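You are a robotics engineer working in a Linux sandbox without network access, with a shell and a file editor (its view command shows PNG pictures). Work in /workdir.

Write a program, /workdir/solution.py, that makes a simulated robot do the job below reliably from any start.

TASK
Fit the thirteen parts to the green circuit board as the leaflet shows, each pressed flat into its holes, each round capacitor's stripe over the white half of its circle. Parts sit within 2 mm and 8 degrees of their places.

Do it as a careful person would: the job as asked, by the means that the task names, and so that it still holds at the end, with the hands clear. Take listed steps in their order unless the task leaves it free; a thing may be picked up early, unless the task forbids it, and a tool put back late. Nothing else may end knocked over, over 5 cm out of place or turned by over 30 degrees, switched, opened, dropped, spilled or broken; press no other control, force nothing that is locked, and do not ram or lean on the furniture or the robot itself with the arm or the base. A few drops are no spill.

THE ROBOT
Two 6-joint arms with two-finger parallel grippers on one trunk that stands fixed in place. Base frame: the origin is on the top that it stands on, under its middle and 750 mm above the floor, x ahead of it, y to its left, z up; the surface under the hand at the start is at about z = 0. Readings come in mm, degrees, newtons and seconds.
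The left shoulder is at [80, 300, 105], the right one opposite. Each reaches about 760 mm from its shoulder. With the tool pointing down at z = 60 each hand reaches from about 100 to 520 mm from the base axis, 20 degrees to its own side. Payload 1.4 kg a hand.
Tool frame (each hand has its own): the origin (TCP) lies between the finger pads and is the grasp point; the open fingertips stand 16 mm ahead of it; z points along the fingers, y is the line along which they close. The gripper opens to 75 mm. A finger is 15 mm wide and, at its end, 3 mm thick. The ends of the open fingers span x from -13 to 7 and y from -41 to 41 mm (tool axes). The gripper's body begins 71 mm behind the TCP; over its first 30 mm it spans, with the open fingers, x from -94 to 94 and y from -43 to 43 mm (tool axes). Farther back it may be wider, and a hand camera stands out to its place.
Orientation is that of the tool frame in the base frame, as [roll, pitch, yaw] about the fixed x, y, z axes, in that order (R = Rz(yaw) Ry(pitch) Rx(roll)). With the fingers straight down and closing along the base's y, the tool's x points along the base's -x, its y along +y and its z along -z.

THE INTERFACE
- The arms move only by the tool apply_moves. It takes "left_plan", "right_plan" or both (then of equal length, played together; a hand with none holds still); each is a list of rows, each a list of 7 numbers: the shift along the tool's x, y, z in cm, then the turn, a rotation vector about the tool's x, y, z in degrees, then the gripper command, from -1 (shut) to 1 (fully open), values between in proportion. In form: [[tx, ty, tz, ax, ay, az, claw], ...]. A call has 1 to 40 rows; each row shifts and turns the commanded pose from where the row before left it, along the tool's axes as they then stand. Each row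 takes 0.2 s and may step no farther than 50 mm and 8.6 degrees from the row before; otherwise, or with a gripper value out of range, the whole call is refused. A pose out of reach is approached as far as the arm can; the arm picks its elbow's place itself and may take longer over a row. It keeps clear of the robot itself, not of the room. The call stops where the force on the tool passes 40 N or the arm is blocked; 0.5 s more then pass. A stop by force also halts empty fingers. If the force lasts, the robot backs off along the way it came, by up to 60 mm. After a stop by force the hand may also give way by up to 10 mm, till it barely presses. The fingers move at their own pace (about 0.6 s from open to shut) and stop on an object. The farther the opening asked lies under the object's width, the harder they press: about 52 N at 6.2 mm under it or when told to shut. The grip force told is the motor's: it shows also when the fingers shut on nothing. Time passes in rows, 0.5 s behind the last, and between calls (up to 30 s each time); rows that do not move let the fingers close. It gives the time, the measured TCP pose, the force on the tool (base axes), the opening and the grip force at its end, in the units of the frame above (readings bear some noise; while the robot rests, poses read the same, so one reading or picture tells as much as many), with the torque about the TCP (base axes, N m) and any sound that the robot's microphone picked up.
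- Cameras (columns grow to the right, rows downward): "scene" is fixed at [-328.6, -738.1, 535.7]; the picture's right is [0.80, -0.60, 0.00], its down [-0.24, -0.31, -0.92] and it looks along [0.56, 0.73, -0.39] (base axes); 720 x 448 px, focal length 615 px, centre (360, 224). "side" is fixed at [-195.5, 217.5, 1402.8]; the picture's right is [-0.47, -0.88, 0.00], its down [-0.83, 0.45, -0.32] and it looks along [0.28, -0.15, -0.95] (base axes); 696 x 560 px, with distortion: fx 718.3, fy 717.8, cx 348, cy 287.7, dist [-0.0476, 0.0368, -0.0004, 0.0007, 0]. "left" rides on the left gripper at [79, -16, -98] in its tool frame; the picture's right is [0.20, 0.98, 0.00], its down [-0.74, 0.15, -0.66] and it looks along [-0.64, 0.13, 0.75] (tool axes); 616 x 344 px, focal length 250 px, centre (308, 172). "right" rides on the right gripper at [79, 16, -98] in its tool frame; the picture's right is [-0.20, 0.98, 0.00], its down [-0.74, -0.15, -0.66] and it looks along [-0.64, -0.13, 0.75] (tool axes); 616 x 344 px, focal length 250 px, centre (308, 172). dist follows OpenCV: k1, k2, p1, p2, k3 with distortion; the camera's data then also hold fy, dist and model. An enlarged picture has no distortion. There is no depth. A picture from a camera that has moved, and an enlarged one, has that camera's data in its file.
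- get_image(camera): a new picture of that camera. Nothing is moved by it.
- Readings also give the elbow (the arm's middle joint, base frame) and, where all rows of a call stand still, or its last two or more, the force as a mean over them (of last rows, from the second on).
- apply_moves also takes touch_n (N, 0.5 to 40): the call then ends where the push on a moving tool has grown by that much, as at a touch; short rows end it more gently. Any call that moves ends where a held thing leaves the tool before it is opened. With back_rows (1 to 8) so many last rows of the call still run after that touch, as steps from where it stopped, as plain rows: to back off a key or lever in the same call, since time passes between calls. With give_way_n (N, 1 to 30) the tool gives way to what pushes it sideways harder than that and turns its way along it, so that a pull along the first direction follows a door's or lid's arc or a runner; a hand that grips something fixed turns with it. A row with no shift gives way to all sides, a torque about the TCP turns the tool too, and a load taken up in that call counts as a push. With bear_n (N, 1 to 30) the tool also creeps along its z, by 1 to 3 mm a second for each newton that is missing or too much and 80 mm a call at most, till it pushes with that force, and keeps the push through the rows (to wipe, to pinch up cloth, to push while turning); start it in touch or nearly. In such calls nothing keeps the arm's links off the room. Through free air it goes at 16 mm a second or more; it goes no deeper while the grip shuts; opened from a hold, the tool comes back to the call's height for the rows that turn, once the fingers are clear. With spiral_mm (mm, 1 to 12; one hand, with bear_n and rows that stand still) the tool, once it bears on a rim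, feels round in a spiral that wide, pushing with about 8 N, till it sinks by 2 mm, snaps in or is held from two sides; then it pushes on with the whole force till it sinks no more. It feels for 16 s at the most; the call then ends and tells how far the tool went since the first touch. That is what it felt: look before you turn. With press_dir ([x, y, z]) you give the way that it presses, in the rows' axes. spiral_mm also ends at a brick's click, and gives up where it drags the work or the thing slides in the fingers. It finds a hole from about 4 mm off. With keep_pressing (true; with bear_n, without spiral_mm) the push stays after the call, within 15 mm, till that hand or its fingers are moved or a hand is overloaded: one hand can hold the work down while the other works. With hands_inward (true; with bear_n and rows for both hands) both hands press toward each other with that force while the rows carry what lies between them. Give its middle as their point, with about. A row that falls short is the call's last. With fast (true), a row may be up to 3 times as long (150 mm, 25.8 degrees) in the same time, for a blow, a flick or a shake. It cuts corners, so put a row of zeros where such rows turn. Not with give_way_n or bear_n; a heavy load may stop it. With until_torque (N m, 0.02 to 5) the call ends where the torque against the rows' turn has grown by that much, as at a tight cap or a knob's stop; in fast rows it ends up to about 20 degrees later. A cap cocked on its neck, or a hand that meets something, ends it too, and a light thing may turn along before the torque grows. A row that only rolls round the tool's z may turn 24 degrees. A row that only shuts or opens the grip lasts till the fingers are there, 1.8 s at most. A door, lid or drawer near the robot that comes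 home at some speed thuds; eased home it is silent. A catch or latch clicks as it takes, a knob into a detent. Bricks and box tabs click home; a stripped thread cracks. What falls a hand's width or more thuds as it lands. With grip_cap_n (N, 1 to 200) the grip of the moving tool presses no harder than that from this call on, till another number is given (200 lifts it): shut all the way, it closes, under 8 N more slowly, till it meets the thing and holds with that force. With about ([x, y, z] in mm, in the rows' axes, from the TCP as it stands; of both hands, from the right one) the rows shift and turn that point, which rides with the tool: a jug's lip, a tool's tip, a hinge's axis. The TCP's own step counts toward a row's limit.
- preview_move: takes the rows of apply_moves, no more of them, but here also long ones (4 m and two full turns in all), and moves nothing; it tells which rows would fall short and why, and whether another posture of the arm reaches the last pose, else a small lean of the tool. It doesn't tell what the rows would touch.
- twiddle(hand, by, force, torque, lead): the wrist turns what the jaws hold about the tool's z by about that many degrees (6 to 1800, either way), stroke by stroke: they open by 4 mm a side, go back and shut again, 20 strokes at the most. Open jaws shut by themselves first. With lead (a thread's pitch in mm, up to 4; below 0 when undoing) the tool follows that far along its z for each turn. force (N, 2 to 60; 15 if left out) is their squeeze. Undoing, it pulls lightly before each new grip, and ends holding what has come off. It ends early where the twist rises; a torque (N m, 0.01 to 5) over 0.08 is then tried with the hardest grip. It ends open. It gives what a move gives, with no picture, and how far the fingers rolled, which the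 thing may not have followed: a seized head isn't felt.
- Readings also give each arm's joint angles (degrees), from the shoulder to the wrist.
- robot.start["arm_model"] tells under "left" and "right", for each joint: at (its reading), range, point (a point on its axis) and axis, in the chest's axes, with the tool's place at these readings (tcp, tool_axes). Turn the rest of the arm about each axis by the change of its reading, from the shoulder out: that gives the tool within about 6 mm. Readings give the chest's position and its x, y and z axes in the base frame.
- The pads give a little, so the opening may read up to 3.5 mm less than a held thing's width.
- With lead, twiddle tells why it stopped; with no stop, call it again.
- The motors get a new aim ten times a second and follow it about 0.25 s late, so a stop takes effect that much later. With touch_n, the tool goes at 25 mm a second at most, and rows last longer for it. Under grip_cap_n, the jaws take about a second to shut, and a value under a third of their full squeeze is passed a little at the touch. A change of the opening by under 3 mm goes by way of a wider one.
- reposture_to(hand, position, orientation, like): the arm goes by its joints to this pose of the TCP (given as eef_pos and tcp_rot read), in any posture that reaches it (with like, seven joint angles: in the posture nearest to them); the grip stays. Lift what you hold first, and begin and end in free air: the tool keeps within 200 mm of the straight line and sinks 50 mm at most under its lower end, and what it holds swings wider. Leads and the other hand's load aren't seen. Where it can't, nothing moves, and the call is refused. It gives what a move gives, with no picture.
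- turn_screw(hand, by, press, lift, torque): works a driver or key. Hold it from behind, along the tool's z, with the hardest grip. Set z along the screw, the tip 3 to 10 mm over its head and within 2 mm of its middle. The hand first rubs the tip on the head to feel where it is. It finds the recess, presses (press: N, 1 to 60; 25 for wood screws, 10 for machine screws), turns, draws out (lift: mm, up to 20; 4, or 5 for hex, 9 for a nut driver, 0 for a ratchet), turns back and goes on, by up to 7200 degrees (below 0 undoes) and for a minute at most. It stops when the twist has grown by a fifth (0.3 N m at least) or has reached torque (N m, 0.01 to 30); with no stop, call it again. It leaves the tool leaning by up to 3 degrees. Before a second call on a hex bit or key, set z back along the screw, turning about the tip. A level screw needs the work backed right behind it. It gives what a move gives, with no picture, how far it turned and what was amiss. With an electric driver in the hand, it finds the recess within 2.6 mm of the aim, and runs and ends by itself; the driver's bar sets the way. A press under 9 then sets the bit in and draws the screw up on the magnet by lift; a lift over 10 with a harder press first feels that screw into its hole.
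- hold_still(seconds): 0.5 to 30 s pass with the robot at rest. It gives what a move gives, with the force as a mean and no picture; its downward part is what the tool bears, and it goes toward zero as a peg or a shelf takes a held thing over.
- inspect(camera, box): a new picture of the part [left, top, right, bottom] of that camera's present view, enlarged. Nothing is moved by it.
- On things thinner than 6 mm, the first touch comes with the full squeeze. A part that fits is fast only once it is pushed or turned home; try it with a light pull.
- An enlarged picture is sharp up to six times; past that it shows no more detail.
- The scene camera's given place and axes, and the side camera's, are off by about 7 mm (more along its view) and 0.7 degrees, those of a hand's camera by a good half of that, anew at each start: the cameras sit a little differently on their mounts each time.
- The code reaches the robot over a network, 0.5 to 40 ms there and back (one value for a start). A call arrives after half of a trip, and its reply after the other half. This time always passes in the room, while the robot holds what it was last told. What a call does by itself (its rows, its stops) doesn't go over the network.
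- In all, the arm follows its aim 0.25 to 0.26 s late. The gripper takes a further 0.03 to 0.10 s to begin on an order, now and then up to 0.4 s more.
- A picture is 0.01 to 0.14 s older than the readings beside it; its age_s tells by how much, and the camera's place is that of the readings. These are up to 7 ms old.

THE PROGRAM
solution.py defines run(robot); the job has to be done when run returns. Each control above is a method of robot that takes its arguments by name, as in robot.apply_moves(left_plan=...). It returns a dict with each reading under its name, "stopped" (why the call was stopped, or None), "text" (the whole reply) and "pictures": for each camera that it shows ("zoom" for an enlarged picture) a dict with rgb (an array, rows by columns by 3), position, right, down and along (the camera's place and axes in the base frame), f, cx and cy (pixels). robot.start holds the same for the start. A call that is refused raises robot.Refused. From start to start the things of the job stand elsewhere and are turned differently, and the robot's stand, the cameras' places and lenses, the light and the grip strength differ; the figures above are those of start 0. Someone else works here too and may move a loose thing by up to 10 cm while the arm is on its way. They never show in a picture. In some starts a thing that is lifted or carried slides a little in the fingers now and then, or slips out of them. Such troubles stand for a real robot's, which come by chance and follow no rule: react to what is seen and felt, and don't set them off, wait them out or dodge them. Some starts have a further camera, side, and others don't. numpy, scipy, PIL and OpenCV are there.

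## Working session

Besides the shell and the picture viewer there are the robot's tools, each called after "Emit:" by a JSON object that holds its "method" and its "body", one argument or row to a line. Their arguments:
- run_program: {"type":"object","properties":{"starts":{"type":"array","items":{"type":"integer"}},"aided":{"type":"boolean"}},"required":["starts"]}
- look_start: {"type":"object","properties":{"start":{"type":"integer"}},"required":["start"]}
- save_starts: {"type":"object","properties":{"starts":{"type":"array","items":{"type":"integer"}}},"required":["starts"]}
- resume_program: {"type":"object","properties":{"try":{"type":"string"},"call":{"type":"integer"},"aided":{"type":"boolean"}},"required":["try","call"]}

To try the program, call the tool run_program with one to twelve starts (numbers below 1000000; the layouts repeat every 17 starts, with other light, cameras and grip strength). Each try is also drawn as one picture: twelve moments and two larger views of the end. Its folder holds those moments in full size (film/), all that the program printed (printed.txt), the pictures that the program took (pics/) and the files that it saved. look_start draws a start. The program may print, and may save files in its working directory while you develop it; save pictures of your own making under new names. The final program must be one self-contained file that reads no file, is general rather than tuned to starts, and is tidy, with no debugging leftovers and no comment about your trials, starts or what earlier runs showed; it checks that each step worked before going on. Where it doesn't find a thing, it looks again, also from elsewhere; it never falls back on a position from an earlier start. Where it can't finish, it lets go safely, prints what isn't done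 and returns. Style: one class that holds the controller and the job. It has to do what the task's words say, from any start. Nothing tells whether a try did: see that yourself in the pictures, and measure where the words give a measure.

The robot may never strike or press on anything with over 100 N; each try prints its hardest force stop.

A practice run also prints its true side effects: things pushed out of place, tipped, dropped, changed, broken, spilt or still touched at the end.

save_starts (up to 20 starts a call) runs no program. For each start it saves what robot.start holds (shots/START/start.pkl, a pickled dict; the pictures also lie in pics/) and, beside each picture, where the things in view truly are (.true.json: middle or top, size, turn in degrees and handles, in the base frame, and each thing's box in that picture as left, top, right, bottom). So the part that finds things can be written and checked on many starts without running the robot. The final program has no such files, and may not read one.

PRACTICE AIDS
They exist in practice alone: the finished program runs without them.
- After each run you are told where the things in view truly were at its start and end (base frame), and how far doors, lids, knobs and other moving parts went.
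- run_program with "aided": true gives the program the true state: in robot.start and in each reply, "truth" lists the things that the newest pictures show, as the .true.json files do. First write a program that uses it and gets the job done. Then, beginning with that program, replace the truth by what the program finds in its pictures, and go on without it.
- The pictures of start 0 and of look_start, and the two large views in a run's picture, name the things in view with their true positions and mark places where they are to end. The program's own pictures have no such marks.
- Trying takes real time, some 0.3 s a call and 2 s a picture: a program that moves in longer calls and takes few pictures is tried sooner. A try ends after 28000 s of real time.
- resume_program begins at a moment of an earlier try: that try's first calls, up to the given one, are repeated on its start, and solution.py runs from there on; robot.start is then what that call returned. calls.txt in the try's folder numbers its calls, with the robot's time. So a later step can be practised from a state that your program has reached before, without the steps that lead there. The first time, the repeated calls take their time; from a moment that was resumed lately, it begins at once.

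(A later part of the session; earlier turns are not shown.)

```bash
cd /workdir && cat src/q_handle.py | tail -n +251
```

```text
            self.check_hold(hand)
            return distance(self.tool(hand), T) > 12

        q = self.solve(hand, T)[0]
        for force in PULLS:
            if is_free():
                return True
            ways = [share * unit(UP - slant * T[:3, 2]) for share in (1, 0.8, 0.6, 0.4) for slant in (0, 1, 4)]
            leads = np.array([push_leads(hand, q, (0, 0, TIP / 2), force * way) for way in ways])
            safe = (distance(self.tool_at(hand, q + leads), T) < 85) & (self.clearance(hand, q + leads) > 3)
            with suppress(Stopped):
                self.strain(hand, q, leads[np.argmax(safe) if safe.any() else -1])
                for _ in range(50):
                    if not is_free():
                        self.reply = self.robot.hold_still(seconds=8)
                break
        return is_free()

    def drag(self, part, plan):
        """Shove a part along the bench; stop where it catches on something."""
        hand = plan.hand
        self.rest(OTHER[hand])
        self.width[hand] = 0.0
        hover = self.hover_for(hand, plan.start, self.lift_for(hand, plan.start))
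        self.approach(hand, hover, plan.start)
        self.failures.append((hand, plan.start))
        self.dock(hand, hover, plan.start, (2.5, 2.5, 2.0))
        part.sure = False
        for T in blend(plan.start, plan.end, np.linspace(0, 1, int(distance(plan.start, plan.end) / 20) + 2)[1:]):
            self.glide(hand, T, 4.0)
            if distance(self.tool(hand), T) > 12:
                break
        self.lay(part, shift(plan.step + (self.tool(hand) - plan.end)[:3, 3] * (1, 1, 0)) @ part.pose)
        self.glide(hand, shift(4 * UP - 4 * unit(plan.step)) @ self.tool(hand))
        self.rise(hand, 40)

    def hand_over(self, giver, part, plan):
        taker, kind = OTHER[giver], part.kind
        self.rest(taker)
        grip = part.grip
        self.goals.append((giver, self.tool_at(giver, plan.joints)))
        self.travel(giver, plan.joints)
        P = self.regard_held(giver, part)
        if distance(grip, part.grip) > 1.5 or angle_between(grip, part.grip) > 12:
            return
        widths = np.minimum(grasp_width(kind, plan.taken) + np.array([12, 18, 24]), OPEN)
        way_in = part.grip @ plan.taken @ pose(None, [(0, 0, -back) for back in (0, 10, 20)])
        room = [hand_gaps(giver, self.width[giver], taker, width, way_in) for width in widths]
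        self.width[taker] = roomiest(widths, np.min(np.divide(room, [[1], [3]]), axis=(1, 2)))
        self.approach(taker, P @ plan.taken @ shift(0, 0, -48), P @ plan.taken)
        covariance = doubts(np.eye(4), (2.5, 2.5, 2.5), (1.5, 1.5, 1.5))
        seen = self.regard(taker, part, P, covariance, 9)
        self.glide(taker, seen @ unrolled(kind, seen, P) @ plan.taken @ shift(0, 0, -24))
        seen = self.regard(taker, part, P, covariance, 9)
        T = seen @ unrolled(kind, seen, P) @ plan.taken
        self.dock(taker, self.hover_for(taker, T, -28 * T[:3, 2]), T, (1.2, 1.2, 1.2))
        self.grasp(taker, part, seen)
        self.let_go(giver, 12)
        self.glide(taker, self.tool(taker) @ shift(0, 0, -45), 8.0)
        part.handovers += 1
        self.check_hold(taker)
        self.regard_held(taker, part, 1.2)

    def put_down(self, hand, part, count=3000):
        """Lay a held part on a free spot of the bench, as near to a resting pose as the grip allows."""
        kind = part.kind
        spots = self.rng.uniform((100, -450, 0), (420, 450, 0), (count, 3))
        R = axis_rot(2, self.rng.uniform(0, 360, count)) @ TOOL_DOWN @ axis_rot(1, self.rng.uniform(-40, 40, count))
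        T = pose(R, spots - R @ carry(part.grip, [kind.centre])[0])
        part_low = carry(T @ part.grip, np.r_[kind.body, kind.tips])[..., 2].min(1)
        low = np.minimum(part_low, carry(T, finger_skin(round(self.width[hand]))[:, :3])[..., 2].min(1) - 1)
        T[:, 2, 3] -= low
        P = T @ part.grip
        tilt = np.degrees(np.arccos(np.clip(P[:, 2, :3] @ kind.rests[:, 2, :3].T, -1, 1))).min(1)
        cost = self.spot_cost(part, spots) + tilt / 10 + (part_low - low) / 4 + np.abs(spots[:, 1]) / 120
        cost += self.pose_cost(hand, part, shift(0, 0, 3) @ T, np.full(count, self.width[hand] + 12))
        cost[floor_heights(self.fixtures, spots) > 0] = np.inf
        k = np.argmin(cost)
        if not np.isfinite(cost[k]):
            raise Trouble(f"no free spot for the {kind.name}")
        self.rest(OTHER[hand])
        self.approach(hand, shift(0, 0, 35) @ T[k], T[k])
        self.glide(hand, shift(0, 0, -2) @ T[k], 6.0)
        self.let_go(hand, 12)
        self.lay(part, P[k])
        part.sure = False
        self.rise(hand, 45)

    # ------------------------------------------------------------ fitting a held part

    def landing(self, hand, part, seat, q):
        """How far the shoulder must turn from true joint angles to lower the pins to the board, the pace of that, and their miss."""
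        def tips(q):
            return carry(inv(seat) @ self.tool_at(hand, q) @ part.grip, part.kind.tips)

        sink = (tips(q) - tips(q + SHOULDER))[:, 2].mean()
        way = tips(q)[:, 2].min() / sink
        return Record(way=way, sink=sink, miss=np.linalg.norm((tips(q + SHOULDER * way) - part.kind.tips)[:, :2], axis=1).max())

    def line_up(self, hand, part, site, doubt):
        """Poise the pins so that the shoulder alone can lower them into their holes.

        Joints stick and slip on small moves, so the hand comes in anew until it lands well. Gives the shoulder's way to go.
        """
        seat, askew = site.seat @ doubt, None
        for attempt in range(14):
            q = self.solve(hand, seat @ shift(0, 0, PIN_LENGTH) @ inv(part.grip))[0]
            poised = self.tool_at(hand, q - SHOULDER * 4.5 / self.landing(hand, part, seat, q).sink)
            askew = inv(poised) @ self.hover_for(hand, poised, 9 * UP) if askew is None else askew
            self.glide(hand, poised @ askew)
            self.glide(hand, poised, 5.0, site.bias)
            tolerance = 0.45 + 0.05 * attempt
            site.bias = np.clip(site.bias + max(0.7 - 0.1 * attempt, 0.35) * self.joint_miss(hand, poised), -1.5, 1.5)
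            if self.landing(hand, part, seat, self.true_joints(hand)).miss < tolerance + 0.15:
                self.regard_site(hand, part, site)
            landing = self.landing(hand, part, seat, self.true_joints(hand))
            if landing.miss < tolerance + 0.1:
                break
        return landing.way + 2.0 / landing.sink

    def press(self, hand, T, point, force):
        """Push down with a point of the tool frame, by a force once the tool is at T, or as hard as the arm gets to."""
        q = self.solve(hand, T)[0]
        with suppress(Stopped):
            self.strain(hand, q, push_leads(hand, q, point, -force * UP))

    def push_home(self, hand, part, site):
        """Press harder and harder while the pins are seen to go in; True if the part snaps home or looks it."""
        for force in PUSHES:
            self.press(hand, site.seat @ inv(part.grip), part.grip[:3, 3], force)
            if part.fast:
                if force > PUSHES[0]:
                    return True
                continue
            P, eye = self.regard_site(hand, part, site, True)
            state = seating(part.kind, site.seat, P, eye, 0.3 if site.crossed else 3.0)
            if not (state.entered if force == PUSHES[0] else state.deep):
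                return False
        return True

    def insert(self, hand, part):
        kind = part.kind
        slot = part.slot @ kind.symmetries[np.argmin(self.slot_costs(hand, part, inv(part.grip)[None]))]
        site = Record(seat=self.board @ slot, watched=False, crossed=False, bias=np.zeros(6))
        self.rest(OTHER[hand])
        self.approach(hand, shift(0, 0, 45) @ site.seat @ inv(part.grip), site.seat @ inv(part.grip))
        self.regard_site(hand, part, site)
        for attempt in range(8):
            self.resume(hand, after=40)
            self.glide(hand, shift(0, 0, 16) @ site.seat @ inv(part.grip), 7.0)
            self.check_hold(hand)
            self.regard_site(hand, part, site)
            if not site.crossed and attempt % 3 == 0:
                self.post_watcher(hand, part, site)
            way = self.line_up(hand, part, site, shift(*self.rng.normal(size=2) * (0.35 if site.crossed else 0.8) * (attempt > 2), 0))
            start, part.fast = self.aimed_joints(hand), False
            way += (self.joints(hand) - start + friction_lag(hand, start)) @ SHOULDER
            self.follow(hand, start + SHOULDER * np.linspace(0, way, 5)[1:, None])
            if self.push_home(hand, part, site):
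                return self.release(hand, part, slot)
            self.relax(hand)
            self.rise(hand, 14)
        self.rise(hand, 25)
        part.shown = False
        raise Trouble(f"the {kind.name} did not go into its holes")

    def release(self, hand, part, slot):
        """Let go of a part that sits in its holes, and get clear of it."""
        T, width = self.tool(hand), self.width[hand] + 6
        spare = skin_gaps(T[None], width, [p.block for p in self.parts if p.block])[0]
        self.lay(part, self.board @ slot)
        part.seat, part.fitted, part.sure = slot, True, False
        self.goals = []
        self.let_go(hand, 5 + np.clip(2 * (spare - 2), 0, 6))
        self.rise(hand, 12 + carry(part.pose, part.kind.body)[:, 2].max() - carry(T, [[0, 0, TIP]])[0, 2])

    def tamp(self, part, count=300):
        """Press with shut fingertips on a part that sits in its place but was not heard to snap home, or to stay so."""
        tip, top = np.array([TIP_MIDDLE, 0, TIP]), carry(part.pose, [2 * part.kind.centre])[0]
        leans, yaws = (axis_rot(2, self.rng.uniform(0, 360, count)) for _ in range(2))
        T = pose(rot(leans[:, :, 0] * self.rng.uniform(0, 25, (count, 1))) @ yaws @ TOOL_DOWN, top) @ shift(-tip)
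        costs = np.array([self.pose_cost(hand, part, T, np.zeros(count)) for hand in HANDS])
        if np.isfinite(costs.min()):
            which, k = np.unravel_index(np.argmin(costs), costs.shape)
            hand, poised = HANDS[which], shift(0, 0, 5) @ T[k]
            self.rest(OTHER[hand])
            self.width[hand] = 0.0
            hover = self.hover_for(hand, poised, 20 * UP)
            self.approach(hand, hover, T[k])
            with suppress(Trouble):
                self.register(self.look(hand, top - 15 * UP, 120))
            self.dock(hand, hover, poised, (1.2, 1.2, 2.0))
            self.glide(hand, T[k], 3.0)
            self.press(hand, T[k], tip, PUSHES[1])
            self.relax(hand)
            part.fast, part.sure = True, False
            self.rise(hand, 30)
        else:
            part.fast = True

    def measure(self, part):
        """How a part stands against its place on the board, as seen from two sides; None if it doesn't show there."""
        kind, seat = part.kind, self.board @ part.seat
        middle = carry(seat, [kind.model.middle])[0]
        views = self.two_views(middle, 100)
        for view in views:
            self.register(view)
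        views = [self.screen(view, part) for view in views]
        maps = [cue_maps(view, middle, kind.model.radius + 8) for view in views]
        prior, slides = belief(seat, doubts(seat, (2, 2, 3), (5, 5, 8))), np.zeros((len(views), 2))
        fit = best_fit(polish(kind.model, seat @ shift(0, 0, lift), views, maps, stages + FINE, prior, slides)
                       for lift, stages in ((0, FINE[:1]), (0, WIDE), (PIN_LENGTH, WIDE)))
        if fit and kind.striped:
            fit = settle_roll(kind, fit, views, maps)
        if not convincing(fit):
            return None
        return inv(seat) @ fit.pose @ (np.eye(4) if kind.striped else unrolled(kind, fit.pose, seat))

    def verify(self, part):
        """Count a part as loose again unless one of two looks shows it flat and straight in its place."""
        findings = []
        for _ in range(2):
            found = self.measure(part)
            if found is not None:
                findings.append(found)
                if sits_well(found):
                    part.sure = True
                    return
        part.sure = bool(findings) or part.fast
        if findings or not part.fast:
            part.fitted = False
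            self.lay(part, self.board @ part.seat @ findings[-1] if findings else part.pose)
            raise Trouble(f"the {part.kind.name} doesn't sit well")
```

```bash
cd /workdir && cat src/j_bench.py
```

```text
# ---------------------------------------------------------------- a map of the bench

CELL = 3.0
LEAFLET_HALF, LEAFLET_LEAN = 210.0, 28.0


def floor_heights(fixtures, spots):
    """The height of what lies under some spots."""
    return np.max([2 * b.half[2] * covered(b, spots) for b in fixtures], axis=0)


def fixture_blocks(board):
    """The two foam plates beside the board, its holder, and the four tabs that fix that to the bench."""
    base = board @ shift(0, 0, -board[2, 3])
    plates = [block(base @ shift(u, 0, 0), 83, 94, (0, 14)) for u in (-245, 245)]
    tabs = [block(base @ shift(u, v, 0), 13, 7, (0, 2.5)) for u, v in rectangle(109, 70)]
    return plates + [block(base, 123.5, 63.5, (0, board[2, 3]))] + tabs


def find_leaflet(views, board, rng):
    """A block over the leaflet, a card that leans back behind the board: where its blank rim stands out best in some views."""
    rim = np.array([(0, y, 0, 0, 0, 1) for y in np.linspace(-200, 200, 21)]
                   + [(0, side * LEAFLET_HALF, z, 0, -side, 0) for side in (-1, 1) for z in np.linspace(10, 160, 11)])
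    whites = [np.log(cv2.blur(view.rgb.min(-1), (3, 3)) + np.float32(8)) for view in views]
    place = np.array([board[0, 3] + 125, board[1, 3], 0])
    for spread, inset, count in (((28, 90, 7), 6.0, 6000), ((6, 9, 1.5), 4.0, 600), ((2, 3, 0.5), 2.5, 300)):
        places = place + rng.uniform(-1, 1, (count, 3)) * spread
        frames = pose(axis_rot(2, places[:, 2]) @ axis_rot(1, LEAFLET_LEAN), places * (1, 1, 0))
        sides, contrast = [carry(frames, rim[:, :3] + way * inset * rim[:, 3:]) for way in (1, -1)], np.zeros(count)
        for view, white in zip(views, whites):
            (inner, depth), (outer, _) = (project(view, points) for points in sides)
            shown = in_picture(view, inner) & in_picture(view, outer) & (depth > 60) & (depth < 550)
            contrast += (np.clip(sample(white, inner) - sample(white, outer), -0.25, 0.25) * shown).sum(1)
        place, frame = places[np.argmax(contrast)], frames[np.argmax(contrast)]
    margin = 3 + 40 * ramp(contrast.max(), 20, 8)
    return block(frame, (-margin, 300), LEAFLET_HALF + margin, (0, 302))


def card_block(frame, x, y):
    """A block over any card that leans back from x on, within a span of y."""
    return block(frame @ shift(x, 0, 0) @ turn(0, 18, 0), (0, 300), y, (0, 300))


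def back_blocks(board):
    """Blocks over what stands to the sides of the leaflet: boxes to its left, a rack and its card far to the right; and over all beyond."""
    base = board @ shift(0, 0, -board[2, 3]) @ turn(0, 0, 90)
    return [block(base, (122, 500), (272, 1500), (0, 71)), block(base, (130, 500), (-1500, -455), (0, 106)),
            card_block(base, 240, (-1500, -440)), card_block(base, 365, 1500)]


def bench_cells(board):
    """The middles of the map's cells: rows along x, columns along y."""
    x, y = np.meshgrid(np.arange(-45, 530, CELL), board[1, 3] + np.arange(-600, 600, CELL), indexing="ij")
    return np.dstack([x, y, 0 * x])


def covered(b, points, margin=0.0):
    """Which points lie over or under a block that stands upright."""
    return (np.abs((points - b.pose[:3, 3]) @ b.pose[:3, :2]) < b.half[:2] + margin).all(-1)


def block_screen(b, shrink=0.0):
    half = b.half - shrink
    points = lathe([(half[0], -half[2]), (half[0], half[2])], sides=10) if b.round else corners(*half)
    return b.pose, bundle([faces_of(points)])


def sight_weights(view, cells, screens):
    """The pixels at which a view shows the cells, and how much it counts for each."""
    pixels, depth = project(view, cells)
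    rays = cells - view.camera[:3, 3]
    weight = ramp(-unit(rays)[..., 2], 0.35, 0.85) * ramp(np.linalg.norm(rays, axis=-1), 800, 350)
    shown = in_picture(view, pixels, 3) & (depth > 40) & (weight > 0)
    shown[shown] = unscreened(view, cells[shown], 3.0)
    shown[shown] = unscreened(Record(camera=view.camera, balls=view.balls[:0], screens=screens), cells[shown])
    return pixels, weight * shown


def chart_bench(views, cells, fixtures, walls):
    """For each cell: how surely something lies on the bench or the plate there, and whether that is to be looked into."""
    on_plate = covered(fixtures[0], cells) | covered(fixtures[1], cells)
    points = cells + UP * (3 + 14 * on_plate[..., None])
    screens = [block_screen(b) for b in fixtures + walls]
    odd, total = np.zeros((2, *on_plate.shape))
    for view in views:
        pixels, weight = sight_weights(view, points, screens)
        slopes = np.sqrt(sum((cv2.Sobel(tones(view), cv2.CV_32F, *d, scale=0.125) ** 2).sum(-1) for d in ((1, 0), (0, 1))))
        rough, shade = sample(cv2.blur(slopes, (3, 3)), pixels), sample(tones(view), pixels)
        light, tint = shade[..., 0], shade[..., 1:] / shade[..., :1]
        for floor in (on_plate, ~on_plate):
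            usual = floor & (weight > 0) & (cells[..., 0] < 380) & (rough < 0.02)
            if usual.sum() > 150:
                change, level = tint - np.median(tint[usual], axis=0), light / np.median(light[usual])
                pale = ramp(level, 1.05, 1.15) * ramp(change[..., 1], 0.015, 0.035)
                signs = ramp(np.linalg.norm(change, axis=-1), 0.04, 0.08), ramp(rough / light, 0.02, 0.04), ramp(level, 0.72, 0.6)
                odd += weight * floor * np.maximum.reduce([*signs, pale])
                total += weight * floor
    open_air = gaps(as_balls(points)[:, :, None], walls) > 2
    odd = cv2.GaussianBlur(open_air * (odd + 0.02) / (total + 0.02), (0, 0), 0.7)
    _, patches, sizes, _ = cv2.connectedComponentsWithStats((odd <= 0.5).astype(np.uint8), connectivity=4)
    solid = (odd > 0.5) | (sizes[patches, cv2.CC_STAT_AREA] < 170)
    return Record(cells=cells, odd=odd, small=solid & (total > 0.03))


def blob_depths(chart):
    """How deep each cell lies inside a small thing."""
    return CELL * (cv2.distanceTransform(chart.small.astype(np.uint8), cv2.DIST_L2, 5) - 0.5)


def blob_blocks(chart):
    """Blocks over the small things on a chart."""
    blocks = []
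    cores = (blob_depths(chart) > 8) & (chart.cells[..., 0] < 510)
    for outline in cv2.findContours(cores.astype(np.uint8), cv2.RETR_EXTERNAL, cv2.CHAIN_APPROX_SIMPLE)[0]:
        middle, sides, angle = cv2.minAreaRect(outline[:, 0, ::-1])
        frame = shift(chart.cells[0, 0] + CELL * np.r_[middle, 0]) @ turn(0, 0, angle)
        blocks.append(block(frame, *(CELL * np.array(sides) / 2 + 7), (0, 30)))
    return blocks


def footprint(kind, P, cells, margin):
    """Which cells lie under a part, or within a margin of that."""
    outline = (carry(P, np.r_[kind.body, kind.tips])[:, :2] - cells[0, 0, :2]) / CELL
    mask = np.zeros(cells.shape[:2], np.uint8)
    cv2.fillConvexPoly(mask, cv2.convexHull(np.round(outline[:, ::-1]).astype(np.int32)), 1)
    return cv2.dilate(mask, np.ones((3, 3)), iterations=round(margin / CELL)) > 0
```

```bash
cd /workdir && ls runs | tail -15; ls runs/034_start228 runs/034_start228/film; cat src/g_space.py
```

```text
032_start211
033_start200
033_start211
034_start221
034_start222
034_start226
034_start227
034_start228
034_start230
034_start232
034_start233
034_start234
034_start235
034_start236
034_start237
runs/034_start228:
calls.txt
film
film.png
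log.txt
moves.pkl
pics
printed.txt
solution.py
v

runs/034_start228/film:
00_0s.png
01_81s.png
02_225s.png
03_439s.png
04_842s.png
05_1160s.png
06_1762s.png
07_2411s.png
08_2968s.png
09_3464s.png
10_4262s.png
11_4857s.png


# ---------------------------------------------------------------- room for the arms

def block(frame, x, y, z, is_round=False):
    """An obstacle: a box, or a cylinder along z, over spans in a frame."""
    points = corners(x, y, z)
    return Record(pose=frame @ shift(points.mean(0)), half=np.ptp(points, axis=0) / 2, round=is_round)


def gaps(balls, blocks, horizon=40.0):
    """The least distance of each set of balls (..., n, 4) from the blocks, up to a horizon."""
    flat = balls.reshape(-1, 4).astype(np.float32)
    least = np.full(len(flat), horizon, np.float32)
    low, high = (flat[:, :3] - flat[:, 3:]).min(0, initial=np.inf), (flat[:, :3] + flat[:, 3:]).max(0, initial=-np.inf)
    for b in blocks:
        centre, reach = b.pose[:3, 3].astype(np.float32), (np.abs(b.pose[:3, :3]) @ b.half + horizon).astype(np.float32)
        if (centre + reach < low).any() or (centre - reach > high).any():
            continue
        k = np.flatnonzero(np.abs(flat[:, 2] - centre[2]) - flat[:, 3] < reach[2])
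        for axis in (1, 0):
            k = k[np.abs(flat[k, axis] - centre[axis]) - flat[k, 3] < reach[axis]]
        local = np.abs((flat[k, :3] - centre) @ b.pose[:3, :3].astype(np.float32))
        if b.round:
            local[:, 0], local[:, 1] = np.hypot(local[:, 0], local[:, 1]), -1e3
        out = local - b.half
        outside = np.linalg.norm(np.maximum(out, 0), axis=1) + np.minimum(out.max(1), 0)
        least[k] = np.minimum(least[k], outside - flat[k, 3])
    return least.reshape(balls.shape[:-1]).min(-1)


def as_balls(points):
    return np.concatenate([points, np.zeros_like(points[..., :1])], -1)


def place_balls(T, balls):
    centres = carry(T, balls[:, :3])
    return np.concatenate([centres, np.broadcast_to(balls[:, 3:], centres.shape[:-1] + (1,))], -1)


def ball_gaps(one, two):
    """The least distance between two sets of balls."""
    a, b = one.astype(np.float32), two.astype(np.float32)
    apart = a[..., :3] @ np.swapaxes(-2 * b[..., :3], -1, -2)
    apart += (a[..., :3] ** 2).sum(-1)[..., :, None]
    apart += (b[..., :3] ** 2).sum(-1)[..., None, :]
    np.sqrt(np.abs(apart, out=apart), out=apart)
    apart -= b[..., None, :, 3]
    return (apart.min(-1) - a[..., 3]).min(-1)


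@lru_cache(maxsize=None)
def finger_skin(width):
    """Points all over the fingers, densest at their tips, as balls without size."""
    rows = []
    for z in (16, 13, 10, 6.5, 3, -1, -6, -12, -18, -24, -31, -38, -45, -52):
        low, high, inner, outer = (np.interp(-z, -FINGER[:, 0], FINGER[:, k]) for k in range(1, 5))
        for x in np.linspace(low, high, int((high - low) / (4 + 0.2 * (16 - z))) + 2):
            rows += [(x, side * (width / 2 + y), z, 0.0) for side in (-1, 1) for y in (inner, outer)]
    return np.array(rows)


def finger_balls(width):
    """A few balls that cover the fingers."""
    cover = ((0, 1, 11, 8), (-7, 2, 0, 14), (-6, 5, -18, 15), (-26, 5, -20, 14), (-8, 10, -44, 19), (-38, 10, -44, 21), (-74, 12, -58, 21))
    return np.array([(x, side * (width / 2 + y), z, r) for side in (-1, 1) for x, y, z, r in cover])


@lru_cache(maxsize=None)
def hand_balls(hand):
    """Balls that cover the gripper's body, its camera and the wrist, in the tool frame."""
    camera = camera_mount(hand)[:3, 3] + (6, 0, -5)
    balls = [(x, y, -80, 20) for x in (-76, -44, -11) for y in (-26, 0, 26)]
    balls += [(-44, 0, z, r) for z, r in ((-105, 36), (-135, 36), (-166, 44))] + [(*camera, 22)]
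    return np.array(balls + [(*(camera + t * ((-44, 0, -135) - camera)), 15) for t in (0.22, 0.42, 0.62)], float)


UPPER_BALLS = ((0.35, 46), (0.6, 44), (0.8, 48))
FORE_BALLS = ((0, 0, 58), (32, 34, 58), (72, 58, 56), (125, 60, 46), (170, 60, 44), (210, 60, 42), (245, 60, 46))
WRIST_BALLS = ((-38, 22, 46), (0, 62, 42))
LINKS = len(UPPER_BALLS + FORE_BALLS + WRIST_BALLS)


def arm_balls(hand, foot, q, tool_balls):
    """Balls that cover an arm, first its links and then its hand, at joint angles."""
    T, points, axes = chain(hand, q)
    shoulder, elbow, pitch, wrist = (points[..., k, :] for k in (1, 2, 3, 4))
    fore = axis_rot(2, -SIDE[hand] * q[..., 0]) @ axis_rot(1, q[..., 1] + q[..., 2] - 90)
    links = [(shoulder + t * (elbow - shoulder), r) for t, r in UPPER_BALLS]
    links += [(elbow + along * fore[..., 0] + up * fore[..., 2], r) for along, up, r in FORE_BALLS]
    links += [(wrist + along * unit(wrist - pitch) + up * SIDE[hand] * axes[..., 4, :], r) for along, up, r in WRIST_BALLS]
    centres = carry(foot, np.stack([centre for centre, _ in links], -2))
    radii = np.broadcast_to([[r] for _, r in links], centres.shape[:-1] + (1,))
    return np.concatenate([np.concatenate([centres, radii], -1), place_balls(foot @ T, tool_balls)], -2)


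def stand_blocks():
    """The bench, the trunk and the arms' feet."""
    blocks = [block(np.eye(4), 2000, 2000, (-200, 0)), block(np.eye(4), 54, 54, (0, 55), True),
              block(shift(7, 0, 80) @ turn(0, -26, 0), 35, 35, (-40, 700), True)]
    for hand in HANDS:
        foot = shift(BASE_X, SIDE[hand] * BASE_Y, 0)
        blocks += [block(foot, 44, 104, (0, 5)), block(foot, 48, 48, (0, 140), True)]
    return blocks


def rod_gaps(balls, rods):
    """The least distance of each set of balls from some rods, each given by its two ends and its radius."""
    least = np.inf
    for rod in np.array(rods, float):
        off, along = balls[..., :3] - rod[:3], rod[3:6] - rod[:3]
        off -= np.clip(off @ along / (along @ along), 0, 1)[..., None] * along
        least = np.minimum(least, (np.linalg.norm(off, axis=-1) - balls[..., 3]).min(-1) - rod[6])
    return least


# The left hand, and the feet and the trunk, as the robot's own guard reckons with them.
GUARD_FINGER = ((8, 40, 11, -1), (-9, 38, 7, 4), (-31, 43, -21, 7), (-2, 43, -27, 10), (-60, 48, -56, 14), (-84, 53, -60, 10),
                (2, 58, -57, 4), (-29, 45, -62, 18))
GUARD_HAND = np.r_[GUARD_FINGER, np.multiply(GUARD_FINGER, (1, -1, 1, 1)),
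                   [(86, -20, -111, 13), (30, -3, -113, 9), (-74, 0, -92, 28), (-45, 0, -125, 29), (-41, 0, -185, 31)]]
GUARD_STAND = ((82, 215, 45, 82, 385, 45, 22), (38, 214, 45, 38, 386, 45, 22), (60, 204, 45, 60, 396, 45, 22),
               (60, 300, 65, 60, 300, 92, 49), (15, 10, 33, -48, 30, 38, 40), (-1, 0, 80, -41, 0, 85, 36), (-9, 0, 118, -94, 0, 352, 23))


def guard_gap(q):
    """How far a hand is, at these joint commands, from where the robot's guard stops it."""
    T = forward("left", q)
    turret = pose(axis_rot(2, -q[..., 0]), (BASE_X, BASE_Y, SHOULDER_Z))
    upper = turret @ pose(axis_rot(1, q[..., 1]), (SHOULDER_X, 0, 0))
    balls = place_balls(T, GUARD_HAND)
    balls[..., 1] = np.abs(balls[..., 1])
    return np.minimum.reduce([rod_gaps(balls, GUARD_STAND), rod_gaps(place_balls(inv(turret) @ T, GUARD_HAND), [(16, 0, -6, 16, 0, -7, 54)]),
                              rod_gaps(place_balls(inv(upper) @ T, GUARD_HAND), [(1, 0, 33, -46, 0, 204, 49)])])


def joint_path(hand, corners_q, pace=1.0):
    """Joint angles along straight joint moves, in steps that fit a row."""
    path = []
    for a, b in zip(corners_q, corners_q[1:]):
        T = forward(hand, np.linspace(a, b, 13))
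        strides = np.maximum(distance(T[:-1], T[1:]) / 42, angle_between(T[:-1], T[1:]) / 7.5)
        path.append(np.linspace(a, b, int(12 * strides.max() / pace) + 2)[1:])
    return np.concatenate(path)
```

```bash
cd /workdir && cat src/m_control.py
```

```text
# ---------------------------------------------------------------- the controller and the job

REST = np.array([-55.0, -3.0, 96.0, 74.0, 90.0, 0.0])
SHOULDER = np.array([0.0, 1, 0, 0, 0, 0])
PUSHES, PULLS = (5.0, 14.0, 23.0), (32.0, 26.0, 20.0)
DETOUR, HOPELESS = 14.0, 24.0
CRUISE = 52.0


class Trouble(Exception):
    """A step did not go as meant."""


class NoWay(Trouble):
    """An arm found no free way, and is where it was."""


class Stopped(Trouble):
    """A move ended before its goal."""


class Blocked(Trouble):
    """Something kept the fingers from their place."""


class Missing(Trouble):
    """A part does not lie as it was thought to."""


class BoardFitter:
    """The controller of both arms, and the job."""

    def __init__(self, robot):
        self.robot = robot
        self.reply = robot.start
        self.rng = np.random.default_rng(0)
        self.aim = {hand: self.reading(hand) for hand in HANDS}
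        self.width = {hand: OPEN for hand in HANDS}
        self.arm = {hand: arm_model(hand, USUAL_ERRORS) for hand in HANDS}
        self.white = {hand: np.ones(3) for hand in HANDS}
        self.held = {hand: None for hand in HANDS}
        self.kinds = {name: build_kind(name) for name in KINDS}
        self.print_model, self.rimmed_model = board_model(), board_model(with_rim=True)
        self.board = None
        self.sightings = []
        self.parts = []
        self.stances = {}
        self.calls = {hand: 0 for hand in HANDS}
        self.goals, self.failures, self.margin_cut = [], [], 0.0
        self.fixed, self.fixtures, self.oddments = stand_blocks(), [], []
        self.walls, self.leaflet = [block(np.eye(4), (385, 900), 2000, (0, 106)), card_block(np.eye(4), 380, 2000)], None

    # ------------------------------------------------------------ readings

    def reading(self, hand):
        R = Rotation.from_euler("xyz", self.reply[hand + "_tcp_rot"], degrees=True).as_matrix()
        return pose(R, self.reply[hand + "_eef_pos"])

    def opening(self, hand):
        return float(self.reply[hand + "_gripper_width"])

    def joints(self, hand):
        return inverse(hand, self.reading(hand))[0]

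    def aimed_joints(self, hand):
        return inverse(hand, self.aim[hand])[0]

    def joint_errors(self, hand, q, trail=0.0):
        return (error_causes(hand, q, trail) * self.arm[hand].joints).sum(-2)

    def true_joints(self, hand):
        q = self.joints(hand)
        return q + self.joint_errors(hand, q, q - self.aimed_joints(hand))

    def motor_joints(self, hand, q, trail=0.0):
        """The readings at which the joints truly stand at q."""
        return q - self.joint_errors(hand, q - self.arm[hand].joints[0], trail)

    def tool_at(self, hand, q):
        return self.arm[hand].foot @ forward(hand, q)

    def tool(self, hand):
        """The tool's true pose."""
        return self.tool_at(hand, self.true_joints(hand))

    def solve(self, hand, T):
        """True joint angles for tool poses, and the room that their readings have within the joints' ranges."""
        q, room = inverse(hand, inv(self.arm[hand].foot) @ T)
        motor = q - self.arm[hand].joints[0]
        return q, np.minimum(room + 3, np.minimum(motor - JOINT_LOW, JOINT_HIGH - motor).min(-1))

    # ------------------------------------------------------------ pictures

    def look(self, hand, target=None, span=None):
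        """A view from a hand's camera; with a target, enlarged to show so many mm around it from top to bottom."""
        if target is None:
            picture = self.robot.get_image(camera=hand)["pictures"][hand]
        else:
            whole = self.lens(hand, self.tool(hand))
            pixel, depth = project(whole, np.asarray(target, float))
            size = np.array(whole.rgb.shape[1::-1])
            half = size / 2 * np.clip(span * whole.f / depth / size[1], 1 / 6, 1)
            middle = np.clip(pixel + 0.5, half, size - half)
            picture = self.robot.inspect(camera=hand, box=np.r_[middle - half, middle + half].round(2).tolist())["pictures"]["zoom"]
        axes = rot(rotvec(np.stack([picture[name] for name in ("right", "down", "along")], 1)))
        q = inverse(hand, pose(axes @ camera_mount(hand)[:3, :3].T, self.reply[hand + "_eef_pos"]))[0]
        view = Record(rgb=picture["rgb"], f=picture["f"], centre=np.array([picture["cx"], picture["cy"]]) - 0.5, tones=None,
                      hand=hand, q=q, trail=q - self.aimed_joints(hand), white=self.white[hand], foot=self.arm[hand].foot, doubt=1e-3)
        view.tool = self.tool_at(hand, q + self.joint_errors(hand, q, view.trail))
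        view.camera = view.tool @ self.arm[hand].mount
        view.screens = [self.fingers(hand, view.tool), self.fingers(OTHER[hand], self.tool(OTHER[hand]))]
        view.balls = np.r_[self.body(hand)[:LINKS - 2], self.shadow(OTHER[hand], self.true_joints(OTHER[hand]))]
        return view

    def fingers(self, hand, T):
        return T, finger_screen(round(self.opening(hand)))

    def shadow(self, hand, q):
        """Balls that cover an arm but for its fingers."""
        return arm_balls(hand, self.arm[hand].foot, q, hand_balls(hand))

    def lens(self, hand, T):
        """The frame of a hand camera's whole picture at a tool pose."""
        picture = self.robot.start["pictures"][hand]
        return Record(rgb=picture["rgb"], f=picture["f"], centre=np.array([picture["cx"], picture["cy"]]) - 0.5,
                      camera=T @ self.arm[hand].mount)

    def shown(self, hand, T, points, border=12):
        """Which points a hand's camera shows, clear of its own fingers, from each of many tool poses."""
        view = self.lens(hand, np.eye(4))
        local = carry(inv(T), points)
        pixels, depth = project(view, local)
        shown = in_picture(view, pixels, border) & (depth > 50)
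        shown[shown] = ~hidden(finger_screen(round(self.width[hand])), local[shown], view.camera[:3, 3], 3.0)
        return shown

    def viewpoints(self, hand, points, near, far, steep, count=3000, margin=18.0, axes=np.eye(3)):
        """Free postures from which a hand's camera shows most of some points, and the camera's places there.

        It looks from a range of distances, and from a range of angles over the x-y plane of some axes.
        """
        target = np.mean(points, axis=0)
        rise = np.degrees(np.arcsin(self.rng.uniform(*np.sin(np.radians(steep)), count)))
        around, roll = axis_rot(2, self.rng.uniform(0, 360, (2, count)))
        facing = axes @ around @ axis_rot(1, 90 + rise) @ roll
        askance = rot(self.rng.uniform(-1, 1, (count, 3)) * (20, 25, 0))
        eyes = target - facing[:, :, 2] * self.rng.uniform(near, far, (count, 1))
        T = pose(facing @ askance, eyes) @ inv(self.arm[hand].mount)
        q, room = self.solve(hand, T)
        k = np.flatnonzero(room > 6)
        k = k[self.shown(hand, T[k], points).mean(1) > 0.8]
        k = k[self.height(hand, q[k]) > CRUISE + 5]
        k = k[self.clearance(hand, q[k]) > margin]
        return q[k], eyes[k]

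    # ------------------------------------------------------------ room

    def tool_balls(self, hand):
        balls = [finger_balls(self.width[hand]), hand_balls(hand)]
        part = self.held[hand]
        if part:
            balls.append(place_balls(part.grip, part.kind.balls))
        return np.concatenate(balls)

    def body(self, hand, q=None):
        return arm_balls(hand, self.arm[hand].foot, self.true_joints(hand) if q is None else q, self.tool_balls(hand))

    def blocks(self, without=None):
        """All obstacles. The margins round the things at the back are cut for a part that can't be had otherwise."""
        walls = [Record(pose=b.pose, half=b.half - self.margin_cut, round=False) for b in self.walls]
        return self.fixed + self.fixtures + walls + self.oddments + [p.block for p in self.parts if p.block and p is not without]

    @staticmethod
    def room_around(balls, blocks, other):
        """How far an arm's balls stay from blocks, from the arm itself and from other balls."""
        itself = ball_gaps(balls[..., :3, :], balls[..., LINKS:, :]) + 10
        other = other + (np.arange(other.shape[-2]) < LINKS)[:, None] * (0, 0, 0, 20)
        return np.minimum(np.minimum(gaps(balls[..., 3:, :], blocks), itself), ball_gaps(balls, other))

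    def guard_room(self, hand, q):
        return guard_gap(self.motor_joints(hand, q))

    def clearance(self, hand, q):
        return np.minimum(self.room_around(self.body(hand, q), self.blocks(), self.body(OTHER[hand])), self.guard_room(hand, q) + 4)

    def height(self, hand, q):
        """How high the lowest point of a hand and its load is."""
        balls = place_balls(self.tool_at(hand, q), self.tool_balls(hand))
        return (balls[..., 2] - balls[..., 3]).min(-1)

    def route(self, hand, start, goal, margin=14.0):
        """Corners of a free path between true joint angles, or None."""
        tests = [(measure, np.minimum(measure(hand, np.array([start, goal])) - 1.5, least), least)
                 for measure, least in ((self.height, CRUISE), (self.clearance, margin))]

        def free(way):
            path = np.r_[[start], joint_path(hand, [start, *way], 0.4)]
            T = forward(hand, path)
            near = np.stack([distance(T, T[k]) + 2 * angle_between(T, T[k]) for k in (0, -1)], 1)
            return all((measure(hand, path) >= np.minimum((ends + 0.12 * near).min(1), least)).all() for measure, ends, least in tests)

        if free([goal]):
            return [goal]
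        ends = forward(hand, np.array([start, goal]))
        for spread in (0.3, 0.6, 1.0, 1.6):
            lifts = self.rng.normal(size=(50, 1, 3)) * 40 + self.rng.normal(size=(50, 2, 3)) * 20 + (-20, 0, 70)
            pairs, room = inverse(hand, pose(None, spread * lifts) @ ends @ shift(0, 0, -30 * spread))
            pairs = pairs[room.min(1) > -60].clip(JOINT_LOW + 6, JOINT_HIGH - 6)
            middles = (start + goal) / 2 + spread * (self.rng.normal(size=(50, 1, 6)) * (12, 15, 15, 25, 20, 25) + (0, -12, 0, -10, 0, 0))
            middles = middles.clip(JOINT_LOW + 6, JOINT_HIGH - 6)
            ways = [*pairs, *middles, *(np.array([a, m[0], b]) for (a, b), m in zip(pairs, middles))]
            for way in sorted(ways, key=lambda way: np.abs(np.diff([start, *way, goal], axis=0)).max(1).sum()):
                if self.clearance(hand, way).min() > tests[1][1].min() and free([*way, goal]):
                    return [*way, goal]
        return None

    # ------------------------------------------------------------ moves

    def rows(self, hand, aims):
        """The plan that takes a hand's commanded pose through some poses, with its wanted opening or its grip."""
        claw = -1.0 if self.held[hand] else float(np.clip(2 * self.width[hand] / OPEN - 1, -1, 1))
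        poses = np.concatenate([[self.aim[hand]], aims])
        steps = untwist(inv(poses[:-1]) @ poses[1:]) / [10, 10, 10, 1, 1, 1]
        return {hand + "_plan": [row + [claw] for row in steps.tolist()]}

    def permitted(self, hand, commands):
        """How many of some closely spaced joint commands the robot's own guard lets pass."""
        picks = np.unique(np.linspace(0, len(commands) - 1, 40).round().astype(int))
        text = self.robot.preview_move(**self.rows(hand, forward(hand, commands[picks])))["text"]
        short = re.search(r"fall short: rows? (\d+)", text)
        return picks[int(short[1]) - 1] if short else len(commands)

    def follow(self, hand, commands):
        """Lead the joints' commands through these values."""
        aims = forward(hand, joint_path(hand, [self.aimed_joints(hand), *commands]))
        for some in np.split(aims, range(40, len(aims), 40)):
            self.reply = self.robot.apply_moves(**self.rows(hand, some))
            self.aim[hand] = some[-1]
            self.calls[hand] += 1
            self.listen(hand)
            if self.reply["stopped"] or "out of reach" in self.reply["text"]:
                reason = "was stopped" if self.reply["stopped"] else "fell short"
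                self.aim[hand] = self.reading(hand)
                self.resume(hand)
                self.check_hold(hand)
                raise Stopped(f"the {hand} arm {reason}")

    def listen(self, hand):
        """Keep track of which parts are fast: one snaps as it goes home, and pops as it comes out."""
        heard, part = str(self.reply.get("heard")), self.held[hand]
        if "snap" in heard and part:
            part.fast = True
        if "pop" in heard:
            fingers = place_balls(self.tool(hand), finger_balls(self.opening(hand)))
            near = [other for other in self.parts if other.fitted and gaps(fingers, [other.block]) < 12]
            for suspect in [part] if part and part.fast else near:
                suspect.fast = suspect.sure = False

    def resume(self, hand, after=0):
        """Set the commanded pose anew, to where the tool is: it drifts over many calls, and is unknown after a stop."""
        if self.calls[hand] >= after:
            with suppress(self.robot.Refused):
                T = self.reading(hand)
                self.reply = self.robot.reposture_to(hand=hand, position=list(self.reply[hand + "_eef_pos"]),
                                                     orientation=list(self.reply[hand + "_tcp_rot"]),
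                                                     like=list(self.reply[hand + "_joint angles"]))
                self.aim[hand], self.calls[hand] = T, 0

    def set_fingers(self, hand, width):
        self.width[hand] = min(width, OPEN)
        self.follow(hand, [self.aimed_joints(hand)] * 2)

    def travel(self, hand, goal, onward=()):
        """Go through free air to true joint angles, provided that the arm may go on from there to some tool poses."""
        self.resume(hand, after=10)
        self.arm[hand] = arm_model(hand, self.arm[hand].errors)
        start = self.true_joints(hand)
        for margin in (14.0, 26.0, 40.0):
            way = self.route(hand, start, goal, margin)
            if way is None:
                break
            way = np.array([start, *way])
            leads = usual_lead(hand, way[1:], np.diff(way, axis=0))
            path = joint_path(hand, [self.aimed_joints(hand), *(self.motor_joints(hand, way[1:], -leads) + leads)])
            further = [self.motor_joints(hand, self.solve(hand, T)[0]) for T in onward]
            whole = np.r_[path, joint_path(hand, [path[-1], path[-1], *further])]
            passed = self.permitted(hand, whole)
            if passed == len(whole):
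                return self.run_along(hand, np.r_[[self.aimed_joints(hand)], path])
            if passed >= len(path) - 1:
                break
        raise NoWay(f"no free way for the {hand} arm")

    def run_along(self, hand, path):
        """Follow a path of joint commands and ease in at its end; if something is in the way, go back."""
        try:
            self.follow(hand, np.r_[path[1:-1], path[-2] + (path[-1] - path[-2]) * np.array([[0.7], [0.93], [1.0]])])
        except Missing:
            raise
        except Trouble as trouble:
            reached = np.argmin(np.abs(path - self.joints(hand)).max(1))
            self.follow(hand, path[:max(reached, 1)][::-1])
            self.resume(hand)
            raise NoWay(trouble) from None

    def approach(self, hand, hover, T):
        """Travel to a hover from which the tool is to go on to T. Should the step fail, such poses are avoided."""
        self.goals.append((hand, T))
        self.travel(hand, self.solve(hand, hover)[0], [T])

    def tour(self, hand, postures):
        """Go to each of some postures that has a free way, the nearest first, and yield there."""
        todo = list(postures)
        if todo:
            self.rest(OTHER[hand])
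        while todo:
            try:
                self.travel(hand, todo.pop(np.argmin(np.abs(todo - self.true_joints(hand)).max(1))))
            except NoWay:
                continue
            yield

    def is_out(self, hand):
        return np.abs(self.true_joints(hand) - REST).max() > 6

    def rest(self, hand):
        if self.is_out(hand):
            self.travel(hand, REST)

    def straight(self, hand, T, stride):
        """Commands that take the tool straight to a true pose, each joint's leading by its friction."""
        start = self.tool(hand)
        count = int(max(distance(start, T), 2 * angle_between(start, T)) / stride) + 2
        q, room = self.solve(hand, blend(start, T, np.sin(np.pi / 2 * np.linspace(0, 1, count + 1)[1:] ** 1.2)))
        if room.min() < -2:
            raise Trouble(f"the {hand} arm can't reach that far")
        lead = usual_lead(hand, q[-1], (q[-1] - self.true_joints(hand)) / 0.3)
        return self.motor_joints(hand, np.r_[q, q[-1:]], -lead) + lead

    def glide(self, hand, T, stride=10.0, bias=0.0):
        self.follow(hand, self.straight(hand, T, stride) + bias)

    def strain(self, hand, q, lead):
        """Let the joints' commands run ahead of true joint angles, at which the tool is held up, by a lead."""
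        goal = self.motor_joints(hand, q, -lead) + lead
        self.follow(hand, np.linspace(self.aimed_joints(hand), goal, 5)[[1, 2, 3, 4, 4]])

    def relax(self, hand):
        self.follow(hand, [self.joints(hand)])

    def lift_for(self, hand, T):
        """The shortest way up from a tool pose, past the fingers' sides, that leaves them well clear of all things."""
        lifts = unit(UP - T[:3, 1] * T[2, 1]) * np.arange(16, 70, 3)[:, None]
        hovers = pose(None, lifts) @ T
        clear = np.minimum(skin_gaps(hovers, self.width[hand], self.blocks()), 11)
        return lifts[np.argmax(clear + 3 * np.minimum(self.solve(hand, hovers)[1] - 2, 0))]

    def hover_for(self, hand, T, back):
        """A pose, back from T by a vector and a little askew, from which every joint has some way to go to T."""
        hovers = shift(back) @ T @ twist(self.rng.uniform(-1, 1, (200, 6)) * (1.0, 1.0, 1.0, 3.0, 3.0, 3.0))
        q, room = self.solve(hand, hovers)
        way = np.abs(q - self.solve(hand, T)[0]) / (0.7, 1.5, 1.5, 1.5, 1.5, 1.5)
        return hovers[np.argmax(np.minimum(way, 1.2).min(1) + 0.1 * np.minimum(way, 1).sum(1) + np.minimum(room - 3, 0))]

    def joint_miss(self, hand, T):
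        return np.clip(self.solve(hand, T)[0] - self.true_joints(hand), -1.2, 1.2)

    def dock(self, hand, hover, T, tolerance):
        """Come by a hover to a pose, anew until the fingertips lie within a tolerance along the tool's axes."""
        bias = 0.0
        for attempt in range(5):
            self.glide(hand, hover)
            self.glide(hand, T, 6.0, bias)
            miss = carry(inv(T) @ self.tool(hand), [[0, 0, TIP]])[0] - (0, 0, TIP)
            if (np.abs(miss) < np.multiply(tolerance, 1 + 0.3 * attempt)).all():
                return
            if np.linalg.norm(miss) > 7 - attempt:
                break
            bias = np.clip(bias + 0.7 * self.joint_miss(hand, T), -1.5, 1.5)
        self.glide(hand, hover)
        raise Blocked(f"the {hand} fingers did not get to their place")
```

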